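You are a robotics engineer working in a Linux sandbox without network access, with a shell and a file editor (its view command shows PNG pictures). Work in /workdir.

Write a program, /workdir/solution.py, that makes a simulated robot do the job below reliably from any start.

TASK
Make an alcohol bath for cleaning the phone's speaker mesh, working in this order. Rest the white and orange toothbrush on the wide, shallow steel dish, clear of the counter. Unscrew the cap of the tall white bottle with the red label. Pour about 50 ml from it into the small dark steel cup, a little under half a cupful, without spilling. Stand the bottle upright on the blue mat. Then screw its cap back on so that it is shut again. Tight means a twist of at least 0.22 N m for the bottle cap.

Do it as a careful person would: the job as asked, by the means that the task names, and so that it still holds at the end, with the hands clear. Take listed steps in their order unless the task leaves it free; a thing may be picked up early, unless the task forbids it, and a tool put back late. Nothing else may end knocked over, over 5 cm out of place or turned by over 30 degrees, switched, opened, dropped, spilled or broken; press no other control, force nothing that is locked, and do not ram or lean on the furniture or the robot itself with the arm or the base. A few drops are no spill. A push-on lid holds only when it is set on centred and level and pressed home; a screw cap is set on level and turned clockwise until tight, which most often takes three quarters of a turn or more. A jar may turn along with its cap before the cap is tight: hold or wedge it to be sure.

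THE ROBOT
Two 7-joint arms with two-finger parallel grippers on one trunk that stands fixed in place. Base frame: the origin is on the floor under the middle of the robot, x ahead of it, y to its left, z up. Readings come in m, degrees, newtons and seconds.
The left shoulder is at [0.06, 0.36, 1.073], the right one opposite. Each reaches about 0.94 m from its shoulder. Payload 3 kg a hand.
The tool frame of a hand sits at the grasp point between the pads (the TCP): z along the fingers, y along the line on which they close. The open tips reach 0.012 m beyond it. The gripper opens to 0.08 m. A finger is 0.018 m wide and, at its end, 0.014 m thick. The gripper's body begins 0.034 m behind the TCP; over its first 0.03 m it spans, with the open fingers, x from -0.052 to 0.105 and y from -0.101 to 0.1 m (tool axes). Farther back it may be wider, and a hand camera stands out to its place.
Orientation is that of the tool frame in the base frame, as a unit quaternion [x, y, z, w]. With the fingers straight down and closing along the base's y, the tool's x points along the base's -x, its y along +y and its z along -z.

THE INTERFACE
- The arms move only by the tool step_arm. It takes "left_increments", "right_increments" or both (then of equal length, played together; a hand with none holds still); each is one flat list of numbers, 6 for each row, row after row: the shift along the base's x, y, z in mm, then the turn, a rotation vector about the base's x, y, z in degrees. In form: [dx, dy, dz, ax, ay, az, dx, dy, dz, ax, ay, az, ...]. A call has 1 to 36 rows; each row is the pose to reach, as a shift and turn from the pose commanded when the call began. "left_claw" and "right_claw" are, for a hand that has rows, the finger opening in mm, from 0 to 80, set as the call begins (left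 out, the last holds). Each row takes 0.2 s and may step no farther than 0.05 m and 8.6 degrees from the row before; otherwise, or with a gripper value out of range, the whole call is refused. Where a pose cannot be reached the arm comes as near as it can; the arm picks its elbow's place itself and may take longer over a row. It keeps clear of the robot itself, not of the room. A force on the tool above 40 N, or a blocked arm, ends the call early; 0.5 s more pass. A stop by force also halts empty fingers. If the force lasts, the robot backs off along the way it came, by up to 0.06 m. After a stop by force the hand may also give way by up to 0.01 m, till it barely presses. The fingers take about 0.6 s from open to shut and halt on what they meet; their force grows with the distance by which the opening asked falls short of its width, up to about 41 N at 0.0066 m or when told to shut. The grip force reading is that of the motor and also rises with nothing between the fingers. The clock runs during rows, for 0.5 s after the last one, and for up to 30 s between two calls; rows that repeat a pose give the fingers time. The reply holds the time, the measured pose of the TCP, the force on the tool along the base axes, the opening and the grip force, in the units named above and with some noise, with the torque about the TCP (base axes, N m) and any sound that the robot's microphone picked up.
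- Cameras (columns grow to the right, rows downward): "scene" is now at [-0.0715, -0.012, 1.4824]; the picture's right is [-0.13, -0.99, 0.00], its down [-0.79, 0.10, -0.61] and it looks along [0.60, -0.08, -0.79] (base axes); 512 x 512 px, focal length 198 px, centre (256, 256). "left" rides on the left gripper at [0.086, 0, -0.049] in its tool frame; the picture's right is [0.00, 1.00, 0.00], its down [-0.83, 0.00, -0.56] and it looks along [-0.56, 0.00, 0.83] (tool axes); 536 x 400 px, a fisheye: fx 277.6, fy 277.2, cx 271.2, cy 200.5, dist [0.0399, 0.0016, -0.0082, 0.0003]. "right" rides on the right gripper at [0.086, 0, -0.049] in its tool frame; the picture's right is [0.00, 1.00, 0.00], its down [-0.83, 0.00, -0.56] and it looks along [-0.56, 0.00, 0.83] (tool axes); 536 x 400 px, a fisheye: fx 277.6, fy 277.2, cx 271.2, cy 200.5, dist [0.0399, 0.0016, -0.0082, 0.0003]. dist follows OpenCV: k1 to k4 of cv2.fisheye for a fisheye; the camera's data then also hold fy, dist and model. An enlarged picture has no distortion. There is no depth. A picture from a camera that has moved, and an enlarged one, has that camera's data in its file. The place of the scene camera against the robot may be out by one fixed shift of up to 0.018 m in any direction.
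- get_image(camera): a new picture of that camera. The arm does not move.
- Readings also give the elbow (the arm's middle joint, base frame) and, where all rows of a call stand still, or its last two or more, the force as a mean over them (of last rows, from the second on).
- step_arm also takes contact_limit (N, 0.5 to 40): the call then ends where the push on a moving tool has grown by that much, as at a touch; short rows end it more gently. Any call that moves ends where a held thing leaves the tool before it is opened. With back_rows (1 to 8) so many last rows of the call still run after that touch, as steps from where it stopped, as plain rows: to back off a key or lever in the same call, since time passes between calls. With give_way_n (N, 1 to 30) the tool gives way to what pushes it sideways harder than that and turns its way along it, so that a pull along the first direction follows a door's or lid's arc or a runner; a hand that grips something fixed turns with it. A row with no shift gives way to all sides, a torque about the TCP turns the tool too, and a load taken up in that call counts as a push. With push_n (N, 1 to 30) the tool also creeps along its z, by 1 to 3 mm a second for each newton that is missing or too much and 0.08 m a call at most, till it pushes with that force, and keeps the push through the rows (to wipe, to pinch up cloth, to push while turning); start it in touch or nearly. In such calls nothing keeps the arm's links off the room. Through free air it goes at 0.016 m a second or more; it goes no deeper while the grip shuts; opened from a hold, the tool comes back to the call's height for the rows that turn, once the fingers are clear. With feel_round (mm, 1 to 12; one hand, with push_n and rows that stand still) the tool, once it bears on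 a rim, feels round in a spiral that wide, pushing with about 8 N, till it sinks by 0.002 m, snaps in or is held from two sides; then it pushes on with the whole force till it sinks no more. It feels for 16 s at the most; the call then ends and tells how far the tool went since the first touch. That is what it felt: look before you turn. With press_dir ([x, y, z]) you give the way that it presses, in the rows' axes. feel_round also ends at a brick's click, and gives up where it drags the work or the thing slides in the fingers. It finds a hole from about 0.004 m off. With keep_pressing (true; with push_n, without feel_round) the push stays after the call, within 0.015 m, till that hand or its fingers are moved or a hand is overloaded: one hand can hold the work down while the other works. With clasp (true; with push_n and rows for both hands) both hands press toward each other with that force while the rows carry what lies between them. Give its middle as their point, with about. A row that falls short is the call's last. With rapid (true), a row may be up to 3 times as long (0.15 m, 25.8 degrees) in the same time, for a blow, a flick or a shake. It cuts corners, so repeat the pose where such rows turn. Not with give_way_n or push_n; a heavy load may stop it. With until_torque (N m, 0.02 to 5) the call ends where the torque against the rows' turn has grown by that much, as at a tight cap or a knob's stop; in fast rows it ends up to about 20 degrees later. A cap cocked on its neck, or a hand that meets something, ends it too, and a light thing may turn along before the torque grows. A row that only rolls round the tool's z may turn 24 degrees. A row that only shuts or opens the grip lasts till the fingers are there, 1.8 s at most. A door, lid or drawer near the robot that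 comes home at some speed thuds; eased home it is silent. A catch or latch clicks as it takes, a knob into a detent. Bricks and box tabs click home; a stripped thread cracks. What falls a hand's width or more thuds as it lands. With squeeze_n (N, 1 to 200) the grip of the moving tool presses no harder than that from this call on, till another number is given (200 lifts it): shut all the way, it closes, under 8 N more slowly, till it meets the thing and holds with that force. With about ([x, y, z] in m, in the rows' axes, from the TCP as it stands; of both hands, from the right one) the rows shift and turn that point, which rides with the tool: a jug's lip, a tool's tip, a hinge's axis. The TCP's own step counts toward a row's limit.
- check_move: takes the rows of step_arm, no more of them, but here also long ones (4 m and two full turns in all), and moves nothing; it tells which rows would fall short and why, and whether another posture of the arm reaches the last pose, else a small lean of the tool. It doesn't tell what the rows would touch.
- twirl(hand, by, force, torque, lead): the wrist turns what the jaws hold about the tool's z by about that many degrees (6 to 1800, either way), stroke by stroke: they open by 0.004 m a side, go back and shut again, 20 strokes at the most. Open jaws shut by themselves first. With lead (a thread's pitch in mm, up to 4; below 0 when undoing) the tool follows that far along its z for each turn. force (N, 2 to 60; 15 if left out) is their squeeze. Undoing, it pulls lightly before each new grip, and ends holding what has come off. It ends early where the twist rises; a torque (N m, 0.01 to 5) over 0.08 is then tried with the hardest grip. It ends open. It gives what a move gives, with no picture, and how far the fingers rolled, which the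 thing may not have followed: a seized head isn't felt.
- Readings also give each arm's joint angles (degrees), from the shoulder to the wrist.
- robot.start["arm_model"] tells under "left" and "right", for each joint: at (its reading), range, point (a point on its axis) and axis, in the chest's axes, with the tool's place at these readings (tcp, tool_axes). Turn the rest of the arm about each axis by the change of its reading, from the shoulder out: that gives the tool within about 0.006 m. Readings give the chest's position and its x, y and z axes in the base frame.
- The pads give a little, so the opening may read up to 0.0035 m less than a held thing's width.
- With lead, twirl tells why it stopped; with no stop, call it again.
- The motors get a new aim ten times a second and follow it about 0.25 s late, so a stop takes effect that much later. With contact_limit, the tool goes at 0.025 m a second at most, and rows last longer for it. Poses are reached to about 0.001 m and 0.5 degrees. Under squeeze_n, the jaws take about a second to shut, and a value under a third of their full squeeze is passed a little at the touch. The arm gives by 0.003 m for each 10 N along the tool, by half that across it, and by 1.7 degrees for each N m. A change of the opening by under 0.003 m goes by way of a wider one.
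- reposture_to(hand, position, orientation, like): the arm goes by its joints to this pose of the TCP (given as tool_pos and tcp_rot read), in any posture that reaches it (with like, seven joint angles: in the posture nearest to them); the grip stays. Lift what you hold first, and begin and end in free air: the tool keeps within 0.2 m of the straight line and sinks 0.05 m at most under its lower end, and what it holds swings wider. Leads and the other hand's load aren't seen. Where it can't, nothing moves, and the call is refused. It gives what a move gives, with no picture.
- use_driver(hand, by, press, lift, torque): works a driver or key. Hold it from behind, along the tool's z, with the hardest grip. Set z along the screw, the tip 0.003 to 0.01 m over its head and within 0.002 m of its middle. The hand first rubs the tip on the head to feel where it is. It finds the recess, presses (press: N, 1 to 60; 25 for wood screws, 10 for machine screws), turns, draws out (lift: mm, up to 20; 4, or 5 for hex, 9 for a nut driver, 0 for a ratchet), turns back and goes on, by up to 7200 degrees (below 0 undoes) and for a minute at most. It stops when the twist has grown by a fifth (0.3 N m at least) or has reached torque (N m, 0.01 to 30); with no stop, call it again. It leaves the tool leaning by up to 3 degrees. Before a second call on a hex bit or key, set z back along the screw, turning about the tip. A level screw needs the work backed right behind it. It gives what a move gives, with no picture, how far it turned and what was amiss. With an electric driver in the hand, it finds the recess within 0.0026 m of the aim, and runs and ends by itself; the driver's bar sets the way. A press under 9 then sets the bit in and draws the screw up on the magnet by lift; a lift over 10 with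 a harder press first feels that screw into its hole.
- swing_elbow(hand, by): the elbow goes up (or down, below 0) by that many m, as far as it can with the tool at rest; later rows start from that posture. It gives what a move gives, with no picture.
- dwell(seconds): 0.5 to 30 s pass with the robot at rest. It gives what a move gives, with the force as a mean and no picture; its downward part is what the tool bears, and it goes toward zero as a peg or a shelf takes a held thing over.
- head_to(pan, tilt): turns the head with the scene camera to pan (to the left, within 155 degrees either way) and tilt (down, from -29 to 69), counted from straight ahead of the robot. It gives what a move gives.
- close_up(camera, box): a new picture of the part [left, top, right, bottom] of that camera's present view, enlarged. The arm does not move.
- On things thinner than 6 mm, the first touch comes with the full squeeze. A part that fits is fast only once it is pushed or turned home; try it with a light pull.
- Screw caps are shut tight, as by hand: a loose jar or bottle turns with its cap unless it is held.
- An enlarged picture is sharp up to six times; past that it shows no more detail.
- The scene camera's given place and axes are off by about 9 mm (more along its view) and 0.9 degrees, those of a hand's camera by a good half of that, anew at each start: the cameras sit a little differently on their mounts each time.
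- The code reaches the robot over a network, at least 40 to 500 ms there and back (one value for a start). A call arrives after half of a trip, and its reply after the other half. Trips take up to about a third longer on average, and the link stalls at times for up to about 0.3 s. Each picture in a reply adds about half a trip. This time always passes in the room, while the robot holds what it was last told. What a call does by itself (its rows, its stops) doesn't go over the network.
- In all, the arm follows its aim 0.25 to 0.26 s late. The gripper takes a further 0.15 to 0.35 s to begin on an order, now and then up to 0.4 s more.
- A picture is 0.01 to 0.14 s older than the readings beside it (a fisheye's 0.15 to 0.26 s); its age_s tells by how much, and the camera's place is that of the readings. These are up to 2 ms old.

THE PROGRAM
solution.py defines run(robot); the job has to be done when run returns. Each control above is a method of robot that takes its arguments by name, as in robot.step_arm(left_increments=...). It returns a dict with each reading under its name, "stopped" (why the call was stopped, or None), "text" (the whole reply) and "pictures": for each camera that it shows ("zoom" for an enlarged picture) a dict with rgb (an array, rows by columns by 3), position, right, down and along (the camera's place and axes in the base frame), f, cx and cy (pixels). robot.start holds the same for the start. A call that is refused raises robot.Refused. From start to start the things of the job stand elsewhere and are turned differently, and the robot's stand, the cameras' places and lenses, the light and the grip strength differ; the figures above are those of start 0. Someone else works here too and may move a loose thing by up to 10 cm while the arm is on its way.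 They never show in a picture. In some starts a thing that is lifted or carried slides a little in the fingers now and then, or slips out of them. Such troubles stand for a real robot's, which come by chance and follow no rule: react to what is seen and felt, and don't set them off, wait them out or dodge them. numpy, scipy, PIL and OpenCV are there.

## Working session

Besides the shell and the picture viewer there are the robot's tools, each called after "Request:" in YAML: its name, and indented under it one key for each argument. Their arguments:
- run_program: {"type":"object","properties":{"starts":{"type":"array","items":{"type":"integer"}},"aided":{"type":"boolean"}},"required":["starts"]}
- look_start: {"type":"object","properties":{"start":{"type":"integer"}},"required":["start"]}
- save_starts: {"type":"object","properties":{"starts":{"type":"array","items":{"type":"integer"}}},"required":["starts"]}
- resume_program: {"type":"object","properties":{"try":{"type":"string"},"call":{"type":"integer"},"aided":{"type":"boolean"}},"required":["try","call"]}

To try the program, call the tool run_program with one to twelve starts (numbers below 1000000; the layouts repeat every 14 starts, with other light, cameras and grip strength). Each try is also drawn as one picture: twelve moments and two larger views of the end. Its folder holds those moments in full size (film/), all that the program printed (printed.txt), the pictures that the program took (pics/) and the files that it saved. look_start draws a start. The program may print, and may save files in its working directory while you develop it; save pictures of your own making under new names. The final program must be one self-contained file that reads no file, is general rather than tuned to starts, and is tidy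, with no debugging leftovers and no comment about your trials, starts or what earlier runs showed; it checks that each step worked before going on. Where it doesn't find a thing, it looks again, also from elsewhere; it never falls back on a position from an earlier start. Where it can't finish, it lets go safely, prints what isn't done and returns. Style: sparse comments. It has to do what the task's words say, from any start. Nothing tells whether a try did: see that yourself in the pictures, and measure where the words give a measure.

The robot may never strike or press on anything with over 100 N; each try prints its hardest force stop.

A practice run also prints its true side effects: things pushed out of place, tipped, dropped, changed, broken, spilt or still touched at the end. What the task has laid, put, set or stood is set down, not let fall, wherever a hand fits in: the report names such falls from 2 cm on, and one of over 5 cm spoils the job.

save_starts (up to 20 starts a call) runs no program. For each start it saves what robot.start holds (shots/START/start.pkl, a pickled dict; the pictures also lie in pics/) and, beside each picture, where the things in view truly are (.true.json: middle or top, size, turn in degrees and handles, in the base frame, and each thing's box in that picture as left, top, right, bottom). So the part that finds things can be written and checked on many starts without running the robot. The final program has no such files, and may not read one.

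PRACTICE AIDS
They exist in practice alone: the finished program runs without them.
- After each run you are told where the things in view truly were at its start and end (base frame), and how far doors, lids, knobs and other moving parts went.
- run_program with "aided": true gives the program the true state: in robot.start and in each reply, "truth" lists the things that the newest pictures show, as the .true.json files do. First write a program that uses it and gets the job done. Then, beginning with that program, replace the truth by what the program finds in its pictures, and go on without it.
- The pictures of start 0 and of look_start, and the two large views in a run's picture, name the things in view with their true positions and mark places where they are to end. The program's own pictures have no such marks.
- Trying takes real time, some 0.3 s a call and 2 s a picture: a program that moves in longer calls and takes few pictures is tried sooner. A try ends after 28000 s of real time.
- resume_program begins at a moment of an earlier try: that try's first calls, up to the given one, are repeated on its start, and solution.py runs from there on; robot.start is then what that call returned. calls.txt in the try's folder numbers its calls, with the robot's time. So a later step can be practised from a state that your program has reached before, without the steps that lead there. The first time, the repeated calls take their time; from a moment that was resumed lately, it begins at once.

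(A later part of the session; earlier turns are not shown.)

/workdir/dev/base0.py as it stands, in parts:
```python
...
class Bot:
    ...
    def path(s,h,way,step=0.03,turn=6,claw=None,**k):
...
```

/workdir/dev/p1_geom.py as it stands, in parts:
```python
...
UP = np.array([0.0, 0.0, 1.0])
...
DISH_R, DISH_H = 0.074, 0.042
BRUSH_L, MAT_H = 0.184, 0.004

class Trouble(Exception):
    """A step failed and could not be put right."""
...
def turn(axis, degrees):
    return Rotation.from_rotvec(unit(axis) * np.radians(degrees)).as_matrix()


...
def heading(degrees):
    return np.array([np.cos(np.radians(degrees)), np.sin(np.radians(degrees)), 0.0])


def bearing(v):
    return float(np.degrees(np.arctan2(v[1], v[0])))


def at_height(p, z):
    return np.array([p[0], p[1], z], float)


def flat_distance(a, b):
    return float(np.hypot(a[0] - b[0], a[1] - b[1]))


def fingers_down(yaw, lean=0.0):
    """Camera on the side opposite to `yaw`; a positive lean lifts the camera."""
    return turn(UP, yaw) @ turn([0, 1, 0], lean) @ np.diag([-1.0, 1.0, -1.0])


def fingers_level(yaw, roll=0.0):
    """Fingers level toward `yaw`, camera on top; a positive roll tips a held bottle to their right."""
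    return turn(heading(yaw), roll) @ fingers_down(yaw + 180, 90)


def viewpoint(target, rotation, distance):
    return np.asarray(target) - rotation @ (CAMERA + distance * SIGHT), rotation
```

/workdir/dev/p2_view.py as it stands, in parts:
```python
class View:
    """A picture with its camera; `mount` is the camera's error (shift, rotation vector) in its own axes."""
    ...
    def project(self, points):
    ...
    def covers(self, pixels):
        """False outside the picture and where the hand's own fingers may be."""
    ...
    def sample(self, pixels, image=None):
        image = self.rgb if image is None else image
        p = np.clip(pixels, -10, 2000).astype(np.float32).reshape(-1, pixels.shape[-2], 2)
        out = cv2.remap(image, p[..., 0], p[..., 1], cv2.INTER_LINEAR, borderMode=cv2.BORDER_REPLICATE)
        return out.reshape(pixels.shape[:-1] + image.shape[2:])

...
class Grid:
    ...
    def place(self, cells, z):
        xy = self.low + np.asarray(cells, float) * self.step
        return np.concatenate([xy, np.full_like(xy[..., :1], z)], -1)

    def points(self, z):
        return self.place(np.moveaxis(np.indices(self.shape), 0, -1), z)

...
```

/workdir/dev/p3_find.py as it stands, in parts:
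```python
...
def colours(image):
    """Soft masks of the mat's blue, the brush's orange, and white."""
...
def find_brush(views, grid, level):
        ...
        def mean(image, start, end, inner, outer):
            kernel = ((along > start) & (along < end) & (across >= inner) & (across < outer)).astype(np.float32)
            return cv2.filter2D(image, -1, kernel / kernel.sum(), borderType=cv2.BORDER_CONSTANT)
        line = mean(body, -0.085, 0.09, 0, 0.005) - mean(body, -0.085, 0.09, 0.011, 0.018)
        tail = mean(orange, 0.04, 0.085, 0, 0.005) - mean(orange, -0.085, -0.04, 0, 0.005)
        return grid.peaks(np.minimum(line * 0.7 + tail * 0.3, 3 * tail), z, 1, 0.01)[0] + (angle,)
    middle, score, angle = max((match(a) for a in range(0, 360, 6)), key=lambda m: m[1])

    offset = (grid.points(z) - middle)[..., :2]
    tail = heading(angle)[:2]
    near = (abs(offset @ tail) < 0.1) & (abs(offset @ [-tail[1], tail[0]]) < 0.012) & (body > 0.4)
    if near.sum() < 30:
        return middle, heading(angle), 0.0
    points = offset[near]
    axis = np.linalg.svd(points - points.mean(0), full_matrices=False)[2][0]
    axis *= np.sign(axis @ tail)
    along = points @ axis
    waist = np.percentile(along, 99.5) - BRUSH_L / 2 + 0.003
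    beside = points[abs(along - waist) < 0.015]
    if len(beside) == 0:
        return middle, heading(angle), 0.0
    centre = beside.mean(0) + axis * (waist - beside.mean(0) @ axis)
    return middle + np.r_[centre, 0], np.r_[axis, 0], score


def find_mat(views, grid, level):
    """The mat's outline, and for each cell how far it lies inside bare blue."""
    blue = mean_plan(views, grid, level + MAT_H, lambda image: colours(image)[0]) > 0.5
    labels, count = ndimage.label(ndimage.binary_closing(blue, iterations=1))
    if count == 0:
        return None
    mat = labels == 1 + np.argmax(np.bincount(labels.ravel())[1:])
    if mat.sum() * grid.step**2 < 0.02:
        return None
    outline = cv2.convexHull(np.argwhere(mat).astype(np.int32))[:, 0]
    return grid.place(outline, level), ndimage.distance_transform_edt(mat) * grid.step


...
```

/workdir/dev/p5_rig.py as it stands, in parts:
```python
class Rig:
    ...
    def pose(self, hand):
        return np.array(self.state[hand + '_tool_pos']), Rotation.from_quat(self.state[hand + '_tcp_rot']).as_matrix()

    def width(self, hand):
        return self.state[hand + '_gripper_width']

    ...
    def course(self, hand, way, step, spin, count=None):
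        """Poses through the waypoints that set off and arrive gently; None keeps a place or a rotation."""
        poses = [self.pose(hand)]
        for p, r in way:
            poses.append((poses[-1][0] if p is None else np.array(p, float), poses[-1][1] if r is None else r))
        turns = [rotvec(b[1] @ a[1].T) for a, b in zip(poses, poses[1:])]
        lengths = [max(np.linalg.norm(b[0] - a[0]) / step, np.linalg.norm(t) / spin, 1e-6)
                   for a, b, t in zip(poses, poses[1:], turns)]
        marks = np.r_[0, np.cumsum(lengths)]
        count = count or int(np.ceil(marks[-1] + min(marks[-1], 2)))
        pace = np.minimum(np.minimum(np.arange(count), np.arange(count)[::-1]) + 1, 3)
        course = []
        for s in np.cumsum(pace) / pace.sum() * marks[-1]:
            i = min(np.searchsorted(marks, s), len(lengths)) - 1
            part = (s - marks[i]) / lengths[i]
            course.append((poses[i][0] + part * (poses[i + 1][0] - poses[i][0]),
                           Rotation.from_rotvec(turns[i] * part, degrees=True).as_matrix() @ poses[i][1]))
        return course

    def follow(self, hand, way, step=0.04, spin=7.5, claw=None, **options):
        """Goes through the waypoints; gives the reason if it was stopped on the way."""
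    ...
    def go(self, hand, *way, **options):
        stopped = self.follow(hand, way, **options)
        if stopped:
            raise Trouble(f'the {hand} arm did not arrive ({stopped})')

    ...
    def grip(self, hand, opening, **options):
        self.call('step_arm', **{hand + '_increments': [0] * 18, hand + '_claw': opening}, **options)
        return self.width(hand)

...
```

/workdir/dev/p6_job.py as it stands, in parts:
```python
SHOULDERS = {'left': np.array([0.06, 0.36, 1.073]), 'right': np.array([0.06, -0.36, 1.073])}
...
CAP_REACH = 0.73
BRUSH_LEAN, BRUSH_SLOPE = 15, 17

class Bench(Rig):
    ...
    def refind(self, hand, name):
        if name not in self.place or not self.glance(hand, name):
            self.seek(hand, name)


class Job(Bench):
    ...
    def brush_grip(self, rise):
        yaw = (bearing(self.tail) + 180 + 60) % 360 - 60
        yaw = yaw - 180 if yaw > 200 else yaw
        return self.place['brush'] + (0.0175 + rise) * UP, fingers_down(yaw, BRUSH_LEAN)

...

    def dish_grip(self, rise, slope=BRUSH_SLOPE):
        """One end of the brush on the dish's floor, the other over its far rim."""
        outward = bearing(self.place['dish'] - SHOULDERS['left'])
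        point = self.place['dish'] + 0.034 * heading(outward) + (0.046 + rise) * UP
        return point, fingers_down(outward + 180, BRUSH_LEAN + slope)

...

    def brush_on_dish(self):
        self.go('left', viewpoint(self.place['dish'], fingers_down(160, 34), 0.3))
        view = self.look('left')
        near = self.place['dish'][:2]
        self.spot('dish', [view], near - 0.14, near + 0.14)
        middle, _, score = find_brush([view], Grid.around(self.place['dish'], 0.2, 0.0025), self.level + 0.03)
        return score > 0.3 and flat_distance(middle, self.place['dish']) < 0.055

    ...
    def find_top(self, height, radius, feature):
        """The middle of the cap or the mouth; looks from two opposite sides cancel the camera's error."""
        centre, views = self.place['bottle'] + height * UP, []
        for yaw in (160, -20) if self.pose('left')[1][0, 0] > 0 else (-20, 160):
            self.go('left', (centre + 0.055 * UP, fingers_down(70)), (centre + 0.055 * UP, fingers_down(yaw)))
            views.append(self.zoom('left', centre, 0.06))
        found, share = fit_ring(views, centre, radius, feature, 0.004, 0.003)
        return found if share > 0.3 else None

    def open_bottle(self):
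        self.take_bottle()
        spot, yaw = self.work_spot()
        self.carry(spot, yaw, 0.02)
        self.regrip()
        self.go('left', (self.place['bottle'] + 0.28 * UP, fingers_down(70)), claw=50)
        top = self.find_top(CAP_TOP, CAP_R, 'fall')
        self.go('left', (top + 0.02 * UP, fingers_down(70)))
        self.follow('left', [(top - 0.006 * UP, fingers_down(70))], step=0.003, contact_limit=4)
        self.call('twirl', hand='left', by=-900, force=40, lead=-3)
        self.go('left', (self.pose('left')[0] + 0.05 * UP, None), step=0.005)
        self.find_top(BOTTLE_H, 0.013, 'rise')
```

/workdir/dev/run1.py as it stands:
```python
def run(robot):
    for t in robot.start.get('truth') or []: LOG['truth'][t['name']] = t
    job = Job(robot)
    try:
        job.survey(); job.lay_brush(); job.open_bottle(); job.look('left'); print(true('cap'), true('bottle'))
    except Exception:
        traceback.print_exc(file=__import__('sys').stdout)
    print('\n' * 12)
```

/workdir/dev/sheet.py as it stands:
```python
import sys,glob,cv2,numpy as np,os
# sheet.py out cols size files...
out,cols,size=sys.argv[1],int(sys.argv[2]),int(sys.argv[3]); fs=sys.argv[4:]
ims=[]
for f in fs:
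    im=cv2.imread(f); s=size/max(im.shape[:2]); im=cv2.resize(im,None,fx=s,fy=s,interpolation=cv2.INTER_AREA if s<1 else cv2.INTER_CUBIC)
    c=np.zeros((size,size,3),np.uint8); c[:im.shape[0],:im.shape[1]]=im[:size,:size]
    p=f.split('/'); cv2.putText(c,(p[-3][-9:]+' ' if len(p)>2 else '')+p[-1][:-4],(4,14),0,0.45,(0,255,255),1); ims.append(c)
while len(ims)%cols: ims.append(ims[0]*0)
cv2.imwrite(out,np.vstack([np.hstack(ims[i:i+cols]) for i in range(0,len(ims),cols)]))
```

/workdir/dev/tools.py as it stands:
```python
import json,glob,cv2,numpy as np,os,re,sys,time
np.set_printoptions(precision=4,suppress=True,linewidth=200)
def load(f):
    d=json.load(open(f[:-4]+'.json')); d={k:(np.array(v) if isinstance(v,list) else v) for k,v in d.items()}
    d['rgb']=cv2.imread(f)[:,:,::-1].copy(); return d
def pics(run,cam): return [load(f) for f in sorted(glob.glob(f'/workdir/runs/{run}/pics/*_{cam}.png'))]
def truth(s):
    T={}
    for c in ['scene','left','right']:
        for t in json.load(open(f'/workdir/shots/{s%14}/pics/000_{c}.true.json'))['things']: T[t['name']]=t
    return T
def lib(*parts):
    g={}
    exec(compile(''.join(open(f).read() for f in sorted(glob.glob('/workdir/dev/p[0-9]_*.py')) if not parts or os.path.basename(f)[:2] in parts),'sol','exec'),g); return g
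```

Request:
run_program:
  starts: [0]
  aided: true

```text
start 0: the program ran to its end; ended at 63 s after 31 calls; force stops 0; side effects: none; picture: runs/007_start0/film.png
truly, at the start (base frame, m): toothbrush middle [0.556, 0.033, 0.809], turned -113.0 degrees; steel parts dish middle [0.85, 0.11, 0.821], turned -90.0 degrees; alcohol bottle middle [0.545, -0.196, 0.893], turned -27.0 degrees; steel rinse cup middle [0.573, -0.346, 0.826], turned -151.0 degrees; silicone repair mat middle [0.628, 0.137, 0.802], turned -90.0 degrees; bottle cap middle [0.545, -0.196, 0.98], turned -27.0 degrees; sim tray middle [0.721, 0.136, 0.803], turned -100.0 degrees; pink swivel cap middle [0.755, 0.123, 0.808], turned to -0.0 degrees (shut 0.0, open 360.0); phone back cover middle [0.73, 0.223, 0.808], turned 94.0 degrees; pry pick middle [0.621, 0.243, 0.802], turned -80.0 degrees; pink screwdriver middle [0.748, 0.068, 0.806], turned 83.0 degrees; tape roll middle [0.808, 0.004, 0.816], turned -31.0 degrees; black wrapper middle [0.687, -0.199, 0.8]; glue tube middle [0.758, -0.049, 0.809], turned -165.0 degrees; microfibre cloth middle [0.687, -0.125, 0.805]; used display pouch middle [0.668, 0.387, 0.806], turned 169.0 degrees
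truly, at the end (base frame, m): toothbrush middle [0.804, 0.091, 0.846], turned -35.0 degrees; steel parts dish middle [0.85, 0.11, 0.821], turned -90.0 degrees; alcohol bottle middle [0.545, -0.196, 0.893], turned -27.0 degrees; steel rinse cup middle [0.573, -0.346, 0.826], turned -151.0 degrees; silicone repair mat middle [0.628, 0.137, 0.802], turned -90.0 degrees; pink screwdriver middle [0.748, 0.068, 0.806], turned 83.0 degrees; pink swivel cap middle [0.755, 0.123, 0.808], turned to -0.0 degrees (shut 0.0, open 360.0); tape roll middle [0.808, 0.004, 0.816], turned -31.0 degrees; sim tray middle [0.721, 0.136, 0.803], turned -100.0 degrees; sim card middle [0.721, 0.137, 0.803], turned -101.0 degrees; glue tube middle [0.758, -0.049, 0.809], turned -165.0 degrees; grey glass back middle [0.965, 0.085, 0.801], turned -28.0 degrees; cracked display middle [0.887, -0.046, 0.801], turned -104.0 degrees; phone back cover middle [0.73, 0.223, 0.808], turned 94.0 degrees; charging board middle [0.868, -0.093, 0.801], turned -93.0 degrees; bottle cap middle [0.545, -0.196, 0.98], turned -27.0 degrees
truly, parts that move: pink swivel cap turns from 0 (shut) to 360 (open) degrees: -0 at the start, -0 to -0 on the way, -0 at the end
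36 
   [21] find_brush ([0.5493 0.0216 0.811 ],[-0.4225 -0.9064  0.    ],0.7188)
  SPOT brush True [0.5493 0.0216 0.8   ] true ([0.556, 0.033, 0.809], 4, -113.0) ERR [ -6.7 -11.4]
22 44s step_arm l [0.549, 0.0218, 0.8319] q [14, 30, 18, 118, 12, 32, 86] F [-0.7, 0.4, 0.6] w 0.036 
23 48s step_arm l [0.5492, 0.0225, 0.8187] q [15, 32, 18, 118, 11, 30, 85] F [-0.5, 0.1, -0.2] w 0.036 
24 50s step_arm l [0.5492, 0.0225, 0.8188] q [15, 32, 18, 118, 11, 30, 85] F [0.7, 0.8, 0.1] w 0.0082 
<< pick_brush True
>> put_brush ()
25 52s step_arm l [0.5488, 0.0228, 0.848] q [14, 28, 18, 119, 12, 34, 86] F [-0.5, 0.6, -0.4] w 0.0082 
26 57s step_arm l [0.8128, 0.0832, 0.8885] q [61, 71, -64, 79, 89, 51, 119] F [0.7, 0.1, 0.3] w 0.0081 
   [27] find_rings (([0.846 0.112 0.842],0.4470),([0.918 0.09  0.842],0.2265),([0.756 0.01  0.842],0.2001))
  SPOT dish True [0.846 0.112 0.8  ] true ([0.85, 0.11, 0.821], 0, -90.0) ERR [-4.  2.]
28 58s step_arm l [0.8128, 0.0837, 0.8883] q [61, 70, -64, 79, 89, 51, 119] F [-0.5, -0.1, -0.2] w 0.0081 
29 60s step_arm l [0.8139, 0.0842, 0.8869] q [61, 70, -63, 79, 90, 50, 119] F [-1.1, -0.3, 0.5] w 0.0081 
30 62s step_arm l [0.814, 0.0845, 0.8872] q [61, 70, -63, 79, 90, 50, 119] F [-0.1, -0.4, -0.7] w 0.0361 
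31 63s step_arm l [0.8143, 0.085, 0.8961] q [62, 71, -66, 79, 91, 52, 119] F [-0.3, -0.1, 0.1] w 0.0361 
Traceback (most recent call last):
  File "solution.py", line 929, in run
    job.survey(); job.lay_brush(); job.open_bottle(); job.look('left'); print(true('cap'), true('bottle'))
                  ~~~~~~~~~~~~~^^
  File "solution.py", line 920, in g
    print(f'>> {name}', short(a)); r = f(self, *a, **k); print(f'<< {name}', short(r)); return r
                                       ~^^^^^^^^^^^^^^^
  File "solution.py", line 698, in lay_brush
    if self.pick_brush() and self.put_brush() and self.brush_on_dish():
                             ~~~~~~~~~~~~~~^^
  File "solution.py", line 920, in g
    print(f'>> {name}', short(a)); r = f(self, *a, **k); print(f'<< {name}', short(r)); return r
                                       ~^^^^^^^^^^^^^^^
  File "solution.py", line 749, in put_brush
    self.go('left', (self.pose('left')[0] + 0.07 * UP, None), step=0.02)
    ~~~~~~~^^^^^^^^^^^^^^^^^^^^^^^^^^^^^^^^^^^^^^^^^^^^^^^^^^^^^^^^^^^^^
  File "solution.py", line 532, in go
    raise Trouble(f'the {hand} arm did not arrive ({stopped})')
<run_path>.Trouble: the left arm did not arrive (fell short by 61 mm and 0 degrees)
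```

```bash
cd /workdir && wc -l dev/p*.py; grep -v "step_arm" runs/007_start0/printed.txt | head -50 | cut -c1-200; ls runs/007_start0/pics | tr '\n' ' '; python3 dev/sheet.py v/a.png 2 536 $(ls runs/007_start0/pics/*_left.png | tail -4)
```

```text
   70 dev/p1_geom.py
  166 dev/p2_view.py
  141 dev/p3_find.py
   83 dev/p4_fit.py
  122 dev/p5_rig.py
  296 dev/p6_job.py
  878 total
   [15] calibrate ([-0.0048 -0.0012  0.0078 -0.0027  0.0043 -0.0017],0.8000)
   [15] calibrate ([-0.0062  0.0005 -0.0061  0.0119 -0.0071 -0.0081],0.7992)
  SPOT mat True [0.6285 0.138  0.8   ] true ([0.628, 0.137, 0.802], 0, -90.0) ERR [0.5 1. ]
   [15] find_brush ([0.5549 0.032  0.811 ],[-0.4104 -0.9119  0.    ],0.7845)
  SPOT brush True [0.5549 0.032  0.8   ] true ([0.556, 0.033, 0.809], 4, -113.0) ERR [-1.1 -1. ]
   [15] find_rings (([0.85  0.11  0.842],0.5018),([0.714 0.212 0.842],0.1940),([0.604 0.34  0.842],0.1913))
  SPOT dish True [0.85 0.11 0.8 ] true ([0.85, 0.11, 0.821], 0, -90.0) ERR [ 0. -0.]
   [15] find_bottle ([ 0.545 -0.19   0.8  ],0.6668)
   [15] fit_bottle ([ 0.5459 -0.195   0.8   ],0.8021)
  SPOT bottle True [ 0.5459 -0.195   0.8   ] true ([0.545, -0.196, 0.893], 0, -27.0) ERR [0.9 1. ]
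   [15] find_rings (([ 0.5745 -0.345   0.852 ],0.5797),([0.6705 0.2175 0.852 ],0.2479),([0.798 0.105 0.852],0.2457),([0.564  0.3675 0.852 ],0.2176))
  SPOT cup True [ 0.5745 -0.345   0.8   ] true ([0.573, -0.346, 0.826], 0, -151.0) ERR [1.5 1. ]
>> lay_brush ()
   [16] find_rings (([0.848 0.11  0.842],0.4737),([0.666 0.098 0.842],0.2716),([ 0.788 -0.042  0.842],0.2013))
  SPOT dish True [0.848 0.11  0.8  ] true ([0.85, 0.11, 0.821], 0, -90.0) ERR [-2. -0.]
   [17] find_brush ([0.5547 0.0332 0.811 ],[-0.4129 -0.9108  0.    ],0.8128)
  SPOT brush True [0.5547 0.0332 0.8   ] true ([0.556, 0.033, 0.809], 4, -113.0) ERR [-1.3  0.2]
>> pick_brush ()
   [19] find_brush ([0.5522 0.0279 0.811 ],[-0.4154 -0.9096  0.    ],0.7715)
  SPOT brush True [0.5522 0.0279 0.8   ] true ([0.556, 0.033, 0.809], 4, -113.0) ERR [-3.8 -5.1]
   [21] find_brush ([0.5493 0.0216 0.811 ],[-0.4225 -0.9064  0.    ],0.7188)
  SPOT brush True [0.5493 0.0216 0.8   ] true ([0.556, 0.033, 0.809], 4, -113.0) ERR [ -6.7 -11.4]
<< pick_brush True
>> put_brush ()
   [27] find_rings (([0.846 0.112 0.842],0.4470),([0.918 0.09  0.842],0.2265),([0.756 0.01  0.842],0.2001))
  SPOT dish True [0.846 0.112 0.8  ] true ([0.85, 0.11, 0.821], 0, -90.0) ERR [-4.  2.]
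Traceback (most recent call last):
  File "solution.py", line 929, in run
    job.survey(); job.lay_brush(); job.open_bottle(); job.look('left'); print(true('cap'), true('bottle'))
                  ~~~~~~~~~~~~~^^
  File "solution.py", line 920, in g
    print(f'>> {name}', short(a)); r = f(self, *a, **k); print(f'<< {name}', short(r)); return r
                                       ~^^^^^^^^^^^^^^^
  File "solution.py", line 698, in lay_brush
    if self.pick_brush() and self.put_brush() and self.brush_on_dish():
                             ~~~~~~~~~~~~~~^^
  File "solution.py", line 920, in g
    print(f'>> {name}', short(a)); r = f(self, *a, **k); print(f'<< {name}', short(r)); return r
                                       ~^^^^^^^^^^^^^^^
  File "solution.py", line 749, in put_brush
    self.go('left', (self.pose('left')[0] + 0.07 * UP, None), step=0.02)
    ~~~~~~~^^^^^^^^^^^^^^^^^^^^^^^^^^^^^^^^^^^^^^^^^^^^^^^^^^^^^^^^^^^^^
  File "solution.py", line 532, in go
    raise Trouble(f'the {hand} arm did not arrive ({stopped})')
<run_path>.Trouble: the left arm did not arrive (fell short by 61 mm and 0 degrees)





000_left.json 000_left.png 000_right.json 000_right.png 000_scene.json 000_scene.png 002_left.json 002_left.png 003_right.json 003_right.png 006_left.json 006_left.png 007_right.json 007_right.png 009_left.json 009_left.png 010_right.json 010_right.png 013_left.json 013_left.png 014_right.json 014_right.png 017_left.json 017_left.png 018_right.json 018_right.png 019_left.json 019_left.png 021_left.json 021_left.png 023_left.json 023_left.png 026_left.json 026_left.png 034_left.json 034_left.png 
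```

View /workdir/v/a.png

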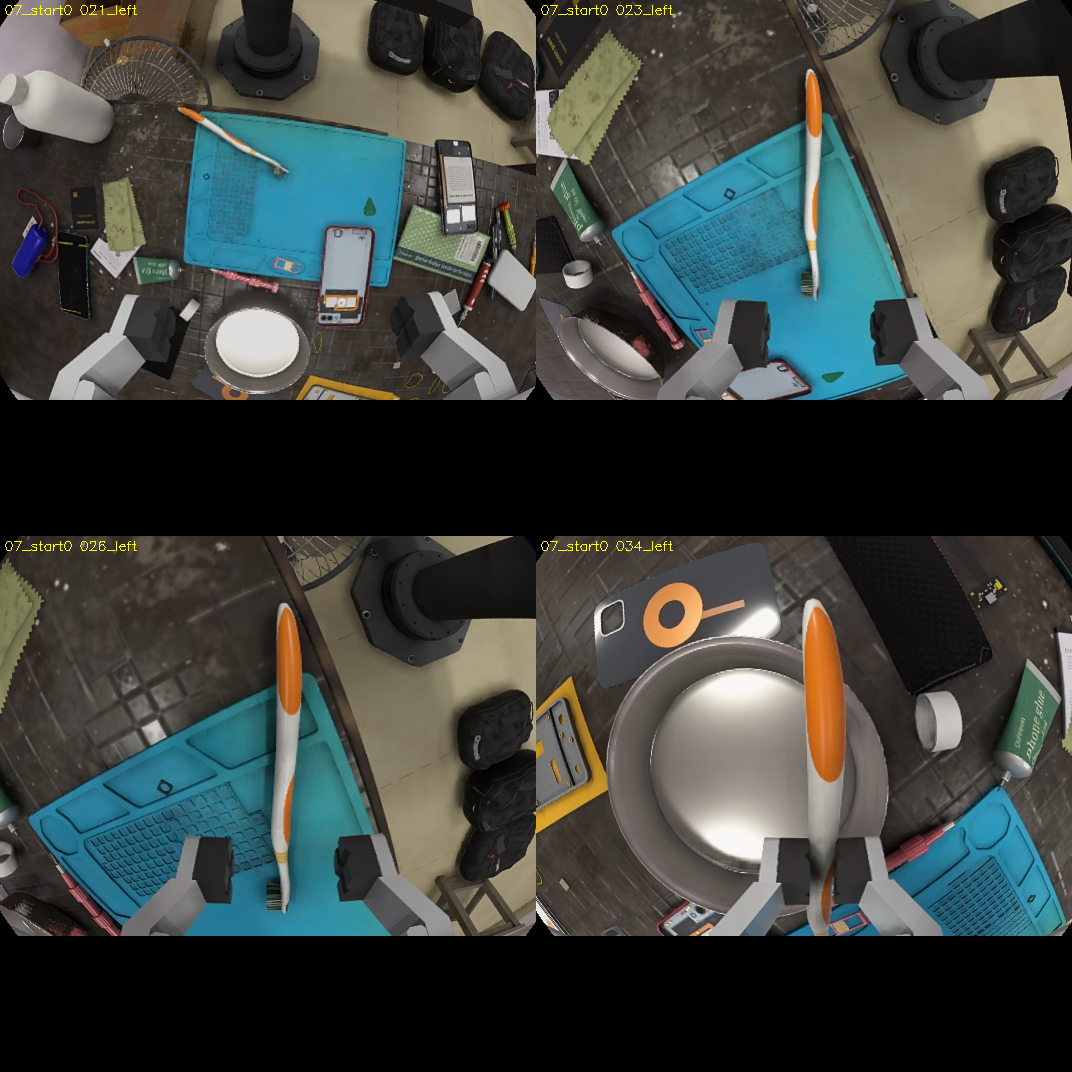

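```bash
cd /workdir && cat > dev/t4.py <<'E'
import sys; sys.path.insert(0,'dev')
from tools import *; from kin import *
g=lib('p1'); globals().update(g)
st=pickle.load(open('shots/0/start.pkl','rb')); K=Kin(st,'left')
for dish in ([0.85,0.11],[0.85,0.06],[0.75,0.11],[0.9,0.06]):
    q=np.array(st['left_joint angles']); 
    out=bearing(np.array(dish)-[0.06,0.36]); P=np.r_[dish,0.846]+0.034*heading(out)
    way=[(np.array([0.66,0.16,1.16]),0,0),(np.array([dish[0]-0.294,dish[1]-0.077,0.82]),-113,15),(P+[0,0,.04],out-180,32),(P,out-180,32)]
    for a,b in zip(way,way[1:]):
        for s in np.linspace(0,1,25):
            q,e=K.ik(a[0]+s*(b[0]-a[0]),fingers_down(a[1]+s*(b[1]-a[1]),a[2]+s*(b[2]-a[2])),q)
        print(dish,q.round(),round(e,4))
E
python3 dev/t4.py
cat > dev/t5.py <<'E'
import sys; sys.path.insert(0,'dev')
from tools import *
g=lib('p1','p2','p3','p4'); globals().update(g)
m=np.array([-0.0048,-0.0012,0.0078,-0.0027,0.0043,-0.0017])
c=np.array([0.556,0.033,0.811]); t=heading(-113)
for p in pics('007_start0','left')[:-1]:
    v=View(p,m); a=np.arange(-0.11,0.11,0.001); b=np.arange(-0.012,0.0121,0.001)
    P=c+a[:,None,None]*t+b[None,:,None]*heading(-23); px=v.project(P); o=colours(v.sample(px))[1]*v.covers(px)
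    w=o.sum(1); k=a>0.025
    print((w[k]@a[k]/w[k].sum()).round(4),(o[k].sum(0)@b/o[k].sum()).round(4),w[k].sum().round(),' '.join(str(int(x)) for x in w[::5]))
E
python3 dev/t5.py
```

```text
[0.85, 0.11] [ 22.  33.  14. 113. -33.  44. -52.] 0.0
[0.85, 0.11] [  -1.   65.   30.   62.  -44.   30. -159.] 0.0
[0.85, 0.11] [  -0.   69.   29.   59.  -45.   28. -159.] 0.0
[0.85, 0.06] [ 25.  37.  16. 105. -33.  48. -50.] 0.0
[0.85, 0.06] [   4.   70.   32.   53.  -43.   34. -162.] 0.0
[0.85, 0.06] [   5.   74.   31.   50.  -44.   32. -163.] 0.0
[0.75, 0.11] [ 26.  23.  16. 129. -34.  38. -44.] 0.0
[0.75, 0.11] [  -5.   46.   26.   94.  -51.   16. -145.] 0.0
[0.75, 0.11] [  -2.   50.   22.   92.  -54.   13. -143.] 0.0
[0.9, 0.06] [ 24.  42.  15.  95. -32.  52. -55.] 0.0
[0.9, 0.06] [  20.   75.   -0.   35.    0.   37. -180.] 0.028
[0.9, 0.06] [  20.   79.   -0.   35.    0.   34. -180.] 0.0322
0.0667 -0.003 349.0 0 0 0 0 0 0 0 0 0 0 0 0 0 0 0 0 0 0 3 4 4 4 4 3 3 0 0 0 0 0 0 0 7 11 11 10 9 8 7 6 1 0 0 0
0.0698 -0.0037 476.0 0 0 0 0 0 0 0 0 0 0 0 0 0 0 0 0 0 2 4 4 5 5 4 4 4 2 0 0 0 0 0 0 6 12 12 13 13 12 10 9 6 0 0 0
0.0677 -0.0027 574.0 0 0 0 0 0 0 0 0 0 0 0 0 0 0 0 0 0 5 8 8 9 9 9 8 7 5 0 0 0 0 0 0 10 14 17 16 15 15 13 10 1 0 0 0
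0.0661 -0.0041 384.0 0 0 0 0 0 0 0 0 0 0 0 0 0 0 0 0 0 0 2 3 3 3 3 3 2 0 0 0 0 0 0 0 7 10 11 12 12 11 9 0 0 0 0 0
0.0694 -0.0039 452.0 0 0 0 0 0 0 0 0 0 0 0 0 0 0 0 0 0 0 2 3 3 3 3 3 1 0 0 0 0 0 0 0 7 9 13 13 11 12 10 8 5 1 0 0
0.0694 -0.0042 434.0 0 0 0 0 0 0 0 0 0 0 0 0 0 0 0 0 0 0 2 3 3 3 3 3 0 0 0 0 0 0 0 0 7 10 12 12 12 11 10 8 5 0 0 0
0.0699 -0.0043 451.0 0 0 0 0 0 0 0 0 0 0 0 0 0 0 0 0 0 0 2 3 3 3 3 2 0 0 0 0 0 0 0 0 7 10 12 12 12 11 10 8 4 1 0 0
0.0693 -0.0042 442.0 0 0 0 0 0 0 0 0 0 0 0 0 0 0 0 0 0 0 2 3 3 3 3 2 1 0 0 0 0 0 0 0 7 10 12 12 12 11 10 8 4 1 0 0
0.068 -0.0043 422.0 0 0 0 0 0 0 0 0 0 0 0 0 0 0 0 0 0 1 3 3 4 4 4 3 2 0 0 0 0 0 0 0 8 10 10 11 11 10 9 7 0 1 1 0
0.067 -0.0041 411.0 0 0 0 0 0 0 0 0 0 0 0 0 0 0 0 0 0 2 3 3 3 3 3 3 1 0 0 0 0 0 0 3 8 10 10 11 11 9 8 6 0 1 0 0
```

```bash
cd /workdir && python3 - <<'E'
s=open('dev/p3_find.py').read()
a=s.index("    offset = (grid.points(z) - middle)[..., :2]"); b=s.index("def find_mat")
s=s[:a]+'''    offset = (grid.points(z) - middle)[..., :2]
    along, across = offset @ heading(angle)[:2], offset @ heading(angle + 90)[:2]
    near = (abs(along) < 0.085) & (abs(across) < 0.012) & (body > 0.4)
    patch = orange * (along > 0.028) * (along < 0.11) * (abs(across) < 0.012)
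    if near.sum() < 30 or patch.sum() < 10:
        return middle, heading(angle), 0.0
    axis = np.linalg.svd(offset[near] - offset[near].mean(0), full_matrices=False)[2][0]
    axis *= np.sign(axis @ heading(angle)[:2])
    waist = np.tensordot(patch, offset) @ axis / patch.sum() - BRUSH_PATCH
    beside = offset[near & (abs(offset @ axis - waist) < 0.02)]
    if len(beside) == 0:
        return middle, heading(angle), 0.0
    centre = beside.mean(0) + axis * (waist - beside.mean(0) @ axis)
    return middle + np.r_[centre, 0], np.r_[axis, 0], score


'''+s[b:]
open('dev/p3_find.py','w').write(s)
s=open('dev/p1_geom.py').read()
s=s.replace("BRUSH_L, MAT_H = 0.184, 0.004","BRUSH_PATCH, MAT_H = 0.063, 0.004           # from the brush's waist to its orange tail")
s=s.replace('''def fingers_level(''','''def wrist_yaw(rotation):
    """The yaw of `fingers_down`, counted the way that the wrist has room to turn."""
    return (bearing(rotation[:, 1]) + 150) % 360 - 240


def fingers_level(''')
open('dev/p1_geom.py','w').write(s)
s=open('dev/p5_rig.py').read()
s=s.replace('''            poses.append((poses[-1][0] if p is None else np.array(p, float), poses[-1][1] if r is None else r))
''','''            p0, r0 = poses[-1]
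            p, r = p0 if p is None else np.array(p, float), r0 if r is None else r
            sweep = wrist_yaw(r) - wrist_yaw(r0)
            if hand == 'left' and abs(sweep) > 150:
                poses.append(((p0 + p) / 2, turn(UP, sweep / 2) @ r0))
            poses.append((p, r))
''')
open('dev/p5_rig.py','w').write(s)
s=open('dev/p6_job.py').read()
s=s.replace('''        yaw = (bearing(self.tail) + 180 + 60) % 360 - 60
        yaw = yaw - 180 if yaw > 200 else yaw
''','''        yaw = bearing(self.tail)
        yaw = yaw - 180 if 40 < yaw < 160 else yaw
''')
a=s.index("    def dish_grip("); b=s.index("    def brush_on_dish")
s=s[:a]+'''    def dish_grip(self, rise, slope):
        """One end of the brush on the dish's floor, the other over its far rim."""
        outward = bearing(self.place['dish'] - SHOULDERS['left'])
        point = self.place['dish'] + 0.032 * heading(outward) + (0.019 + 0.09 * np.sin(np.radians(slope)) + rise) * UP
        return point, fingers_down(outward + 180, BRUSH_LEAN + slope)

    def put_brush(self):
        self.follow('left', [(self.pose('left')[0] + 0.03 * UP, None)], step=0.01)
        for _ in range(4):
            before = self.place['dish']
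            slope = 17 if flat_distance(before, SHOULDERS['left']) < 0.86 else 27
            p, r = self.dish_grip(0.04, slope)
            here = self.pose('left')[0]
            stopped = self.follow('left', [(at_height(0.8 * here + 0.2 * p, p[2]), None), (p, r)], step=0.025, spin=6)
            if self.width('left') < 0.003:
                return False
            if stopped:
                raise Trouble(f'the toothbrush could not be brought to the dish ({stopped})')
            self.refind('left', 'dish')
            if flat_distance(before, self.place['dish']) < 0.012:
                break
        else:
            raise Trouble('the dish did not stay in one place')
        self.follow('left', [self.dish_grip(0.02, slope)], step=0.01)
        self.follow('left', [self.dish_grip(-0.006, slope)], step=0.0015, contact_limit=2.5)
        self.grip('left', 36)
        self.go('left', (self.pose('left')[0] + 0.07 * UP, None), step=0.02)
        return True

'''+s[b:]
s=s.replace("BRUSH_LEAN, BRUSH_SLOPE = 15, 17","BRUSH_LEAN = 15")
s=s.replace("self.go('left', viewpoint(self.place['dish'], fingers_down(160, 34), 0.3))","self.go('left', viewpoint(self.place['dish'], fingers_down(160, 45), 0.26))")
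s=s.replace('''        for yaw in (160, -20) if self.pose('left')[1][0, 0] > 0 else (-20, 160):
            self.go('left', (centre + 0.055 * UP, fingers_down(70)), (centre + 0.055 * UP, fingers_down(yaw)))
''','''        for yaw in (-170, 10) if wrist_yaw(self.pose('left')[1]) < -80 else (10, -170):
            self.go('left', (centre + 0.055 * UP, fingers_down(yaw)))
''')
s=s.replace("(self.place['bottle'] + 0.28 * UP, fingers_down(70))","(self.place['bottle'] + 0.28 * UP, fingers_down(-170))")
s=s.replace("(top + 0.02 * UP, fingers_down(70))","(top + 0.02 * UP, None)").replace("(top - 0.006 * UP, fingers_down(70))","(top - 0.006 * UP, None)")
open('dev/p6_job.py','w').write(s)
E
./mk.sh dev/log.py dev/run1.py
```

```text
942 solution.py
```

Request:
run_program:
  starts: [0]
  aided: true

```text
start 0: the program ran to its end; ended at 103 s after 47 calls; force stops 0; side effects: none; picture: runs/008_start0/film.png
truly, at the start (base frame, m): toothbrush middle [0.556, 0.033, 0.809], turned -113.0 degrees; steel parts dish middle [0.85, 0.11, 0.821], turned -90.0 degrees; alcohol bottle middle [0.545, -0.196, 0.893], turned -27.0 degrees; steel rinse cup middle [0.573, -0.346, 0.826], turned -151.0 degrees; silicone repair mat middle [0.628, 0.137, 0.802], turned -90.0 degrees; bottle cap middle [0.545, -0.196, 0.98], turned -27.0 degrees; sim tray middle [0.721, 0.136, 0.803], turned -100.0 degrees; pink swivel cap middle [0.755, 0.123, 0.808], turned to -0.0 degrees (shut 0.0, open 360.0); phone back cover middle [0.73, 0.223, 0.808], turned 94.0 degrees; pry pick middle [0.621, 0.243, 0.802], turned -80.0 degrees; pink screwdriver middle [0.748, 0.068, 0.806], turned 83.0 degrees; tape roll middle [0.808, 0.004, 0.816], turned -31.0 degrees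; black wrapper middle [0.687, -0.199, 0.8]; glue tube middle [0.758, -0.049, 0.809], turned -165.0 degrees; microfibre cloth middle [0.687, -0.125, 0.805]; used display pouch middle [0.668, 0.387, 0.806], turned 169.0 degrees
truly, at the end (base frame, m): toothbrush middle [0.883, 0.099, 0.836], turned 165.0 degrees; steel parts dish middle [0.85, 0.11, 0.821], turned -90.0 degrees; alcohol bottle middle [0.545, -0.196, 0.893], turned -27.0 degrees; steel rinse cup middle [0.573, -0.346, 0.826], turned -151.0 degrees; silicone repair mat middle [0.628, 0.137, 0.802], turned -90.0 degrees; bottle cap middle [0.545, -0.196, 0.98], turned -27.0 degrees; black wrapper middle [0.687, -0.199, 0.8]; red lead middle [0.726, -0.298, 0.805]; microfibre cloth middle [0.687, -0.125, 0.805]; battery pack middle [0.775, -0.326, 0.815], turned -37.0 degrees; camera module middle [0.725, -0.149, 0.806], turned -115.0 degrees; lead connector middle [0.754, -0.264, 0.802], turned -100.0 degrees; main board middle [0.6, -0.53, 0.801], turned -78.0 degrees; short lead middle [0.782, -0.283, 0.803]; old battery middle [0.74, -0.132, 0.802], turned -124.0 degrees; teal phone middle [0.806, -0.214, 0.806], turned -89.0 degrees
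truly, parts that move: pink swivel cap turns from 0 (shut) to 360 (open) degrees: -0 at the start, -0 to -0 on the way, -0 at the end
0, 103, -50, 12, -147] F [-0.2, -0.4, -0.5] w 0.045 
39 89s step_arm l [0.6116, 0.0547, 1.1056] q [26, 51, 17, 36, -23, 129, -10] F [1.2, 0.2, -0.6] w 0.045 
40 92s step_arm l [0.5671, 0.0332, 1.1143] q [12, 28, 22, 74, 5, 104, 34] F [0.4, -0.1, 0.5] w 0.045 
   [41] find_brush ([ 0.377  -0.2879  0.8112],[-1.     0.002  0.   ],0.5999)
  SPOT brush True [ 0.377  -0.2879  0.8002] true ([0.883, 0.099, 0.836], 24, 165.0) ERR [-506.  -386.9]
<< seek None
   [42] find_rings (([0.812  0.086  0.8422],0.2008),([0.658  0.092  0.8422],0.1980),([0.65   0.018  0.8422],0.1691))
  SPOT dish False [0.85   0.11   0.8002] true ([0.85, 0.11, 0.821], 0, -90.0) ERR None
>> seek (left,dish)
43 95s step_arm l [0.5671, 0.0332, 1.1142] q [12, 28, 22, 74, 5, 104, 34] F [-0.8, 0.7, -0.7] w 0.045 
44 98s step_arm l [0.648, 0.0551, 1.1134] q [18, 57, 18, 24, -1, 126, 32] F [0.2, 0.9, 0.1] w 0.045 
   [45] find_rings (([0.85   0.11   0.8422],0.3977),([0.604  0.334  0.8422],0.3501),([ 0.648  -0.082   0.8422],0.3094))
  SPOT dish True [0.85   0.11   0.8002] true ([0.85, 0.11, 0.821], 0, -90.0) ERR [-0. -0.]
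<< seek None
   [46] find_brush ([ 0.3649 -0.3948  0.8112],[-0.7994  0.6008  0.    ],0.6014)
  SPOT brush True [ 0.3649 -0.3948  0.8002] true ([0.883, 0.099, 0.836], 24, 165.0) ERR [-518.1 -493.8]
>> pick_brush ()
47 103s step_arm l [0.444, -0.2678, 0.9875] q [49, 65, 22, 28, -9, 104, 34] F [0.0, -0.7, 0.3] w 0.0359 
Traceback (most recent call last):
  File "solution.py", line 939, in run
    job.survey(); job.lay_brush(); job.open_bottle(); job.look('left'); print(true('cap'), true('bottle'))
                  ~~~~~~~~~~~~~^^
  File "solution.py", line 930, in g
    print(f'>> {name}', short(a)); r = f(self, *a, **k); print(f'<< {name}', short(r)); return r
                                       ~^^^^^^^^^^^^^^^
  File "solution.py", line 707, in lay_brush
    if self.pick_brush() and self.put_brush() and self.brush_on_dish():
       ~~~~~~~~~~~~~~~^^
  File "solution.py", line 930, in g
    print(f'>> {name}', short(a)); r = f(self, *a, **k); print(f'<< {name}', short(r)); return r
                                       ~^^^^^^^^^^^^^^^
  File "solution.py", line 722, in pick_brush
    self.go('left', self.brush_grip(rise), claw=36)
    ~~~~~~~^^^^^^^^^^^^^^^^^^^^^^^^^^^^^^^^^^^^^^^^
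  File "solution.py", line 541, in go
    raise Trouble(f'the {hand} arm did not arrive ({stopped})')
<run_path>.Trouble: the left arm did not arrive (fell short by 158 mm and 11 degrees)
```

```bash
cd /workdir && sed -n '/>> pick_brush/,/>> seek/p' runs/008_start0/printed.txt | head -40 | cut -c1-170; python3 dev/sheet.py v/a.png 3 536 $(ls runs/008_start0/pics/*_left.png | tail -9 | head -6)
```

```text
>> pick_brush ()
18 36s step_arm l [0.5525, 0.0306, 0.938] q [3, 23, 37, 113, -34, 58, -55] F [-0.1, 0.1, 0.3] w 0.036 
   [19] find_brush ([0.5518 0.0263 0.8112],[-0.4175 -0.9087  0.    ],0.7778)
  SPOT brush True [0.5518 0.0263 0.8002] true ([0.556, 0.033, 0.809], 4, -113.0) ERR [-4.2 -6.7]
20 40s step_arm l [0.5527, 0.0246, 0.8667] q [7, 31, 33, 112, -41, 52, -50] F [-0.4, 0.7, 0.5] w 0.036 
   [21] find_brush ([0.5553 0.0326 0.8112],[-0.4167 -0.909   0.    ],0.5999)
  SPOT brush True [0.5553 0.0326 0.8002] true ([0.556, 0.033, 0.809], 4, -113.0) ERR [-0.7 -0.4]
22 43s step_arm l [0.5548, 0.0327, 0.8328] q [7, 34, 31, 113, -44, 49, -48] F [0.0, -0.3, -0.6] w 0.036 
23 46s step_arm l [0.5557, 0.034, 0.8191] q [8, 36, 30, 112, -45, 48, -47] F [-0.4, 0.1, -0.3] w 0.036 
24 48s step_arm l [0.5558, 0.034, 0.8192] q [8, 36, 30, 112, -45, 48, -47] F [-0.3, 0.1, -0.6] w 0.0082 
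<< pick_brush True
>> put_brush ()
25 50s step_arm l [0.5557, 0.0339, 0.8487] q [5, 33, 33, 113, -43, 50, -49] F [-0.8, 0.3, -0.3] w 0.0081 
26 56s step_arm l [0.8788, 0.0997, 0.8863] q [-6, 67, 39, 63, -55, 33, -155] F [0.0, -0.2, 0.2] w 0.0081 
   [27] find_rings (([0.85   0.11   0.8422],0.2220),([0.928  0.012  0.8422],0.2118),([0.912  0.162  0.8422],0.1865))
  SPOT dish False [0.848  0.11   0.8002] true ([0.85, 0.11, 0.821], 0, -90.0) ERR None
>> seek (left,dish)
>> pick_brush ()
47 103s step_arm l [0.444, -0.2678, 0.9875] q [49, 65, 22, 28, -9, 104, 34] F [0.0, -0.7, 0.3] w 0.0359 
Traceback (most recent call last):
  File "solution.py", line 939, in run
    job.survey(); job.lay_brush(); job.open_bottle(); job.look('left'); print(true('cap'), true('bottle'))
                  ~~~~~~~~~~~~~^^
  File "solution.py", line 930, in g
    print(f'>> {name}', short(a)); r = f(self, *a, **k); print(f'<< {name}', short(r)); return r
                                       ~^^^^^^^^^^^^^^^
  File "solution.py", line 707, in lay_brush
    if self.pick_brush() and self.put_brush() and self.brush_on_dish():
       ~~~~~~~~~~~~~~~^^
  File "solution.py", line 930, in g
    print(f'>> {name}', short(a)); r = f(self, *a, **k); print(f'<< {name}', short(r)); return r
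                                       ~^^^^^^^^^^^^^^^
  File "solution.py", line 722, in pick_brush
    self.go('left', self.brush_grip(rise), claw=36)
    ~~~~~~~^^^^^^^^^^^^^^^^^^^^^^^^^^^^^^^^^^^^^^^^
  File "solution.py", line 541, in go
    raise Trouble(f'the {hand} arm did not arrive ({stopped})')
<run_path>.Trouble: the left arm did not arrive (fell short by 158 mm and 11 degrees)
```

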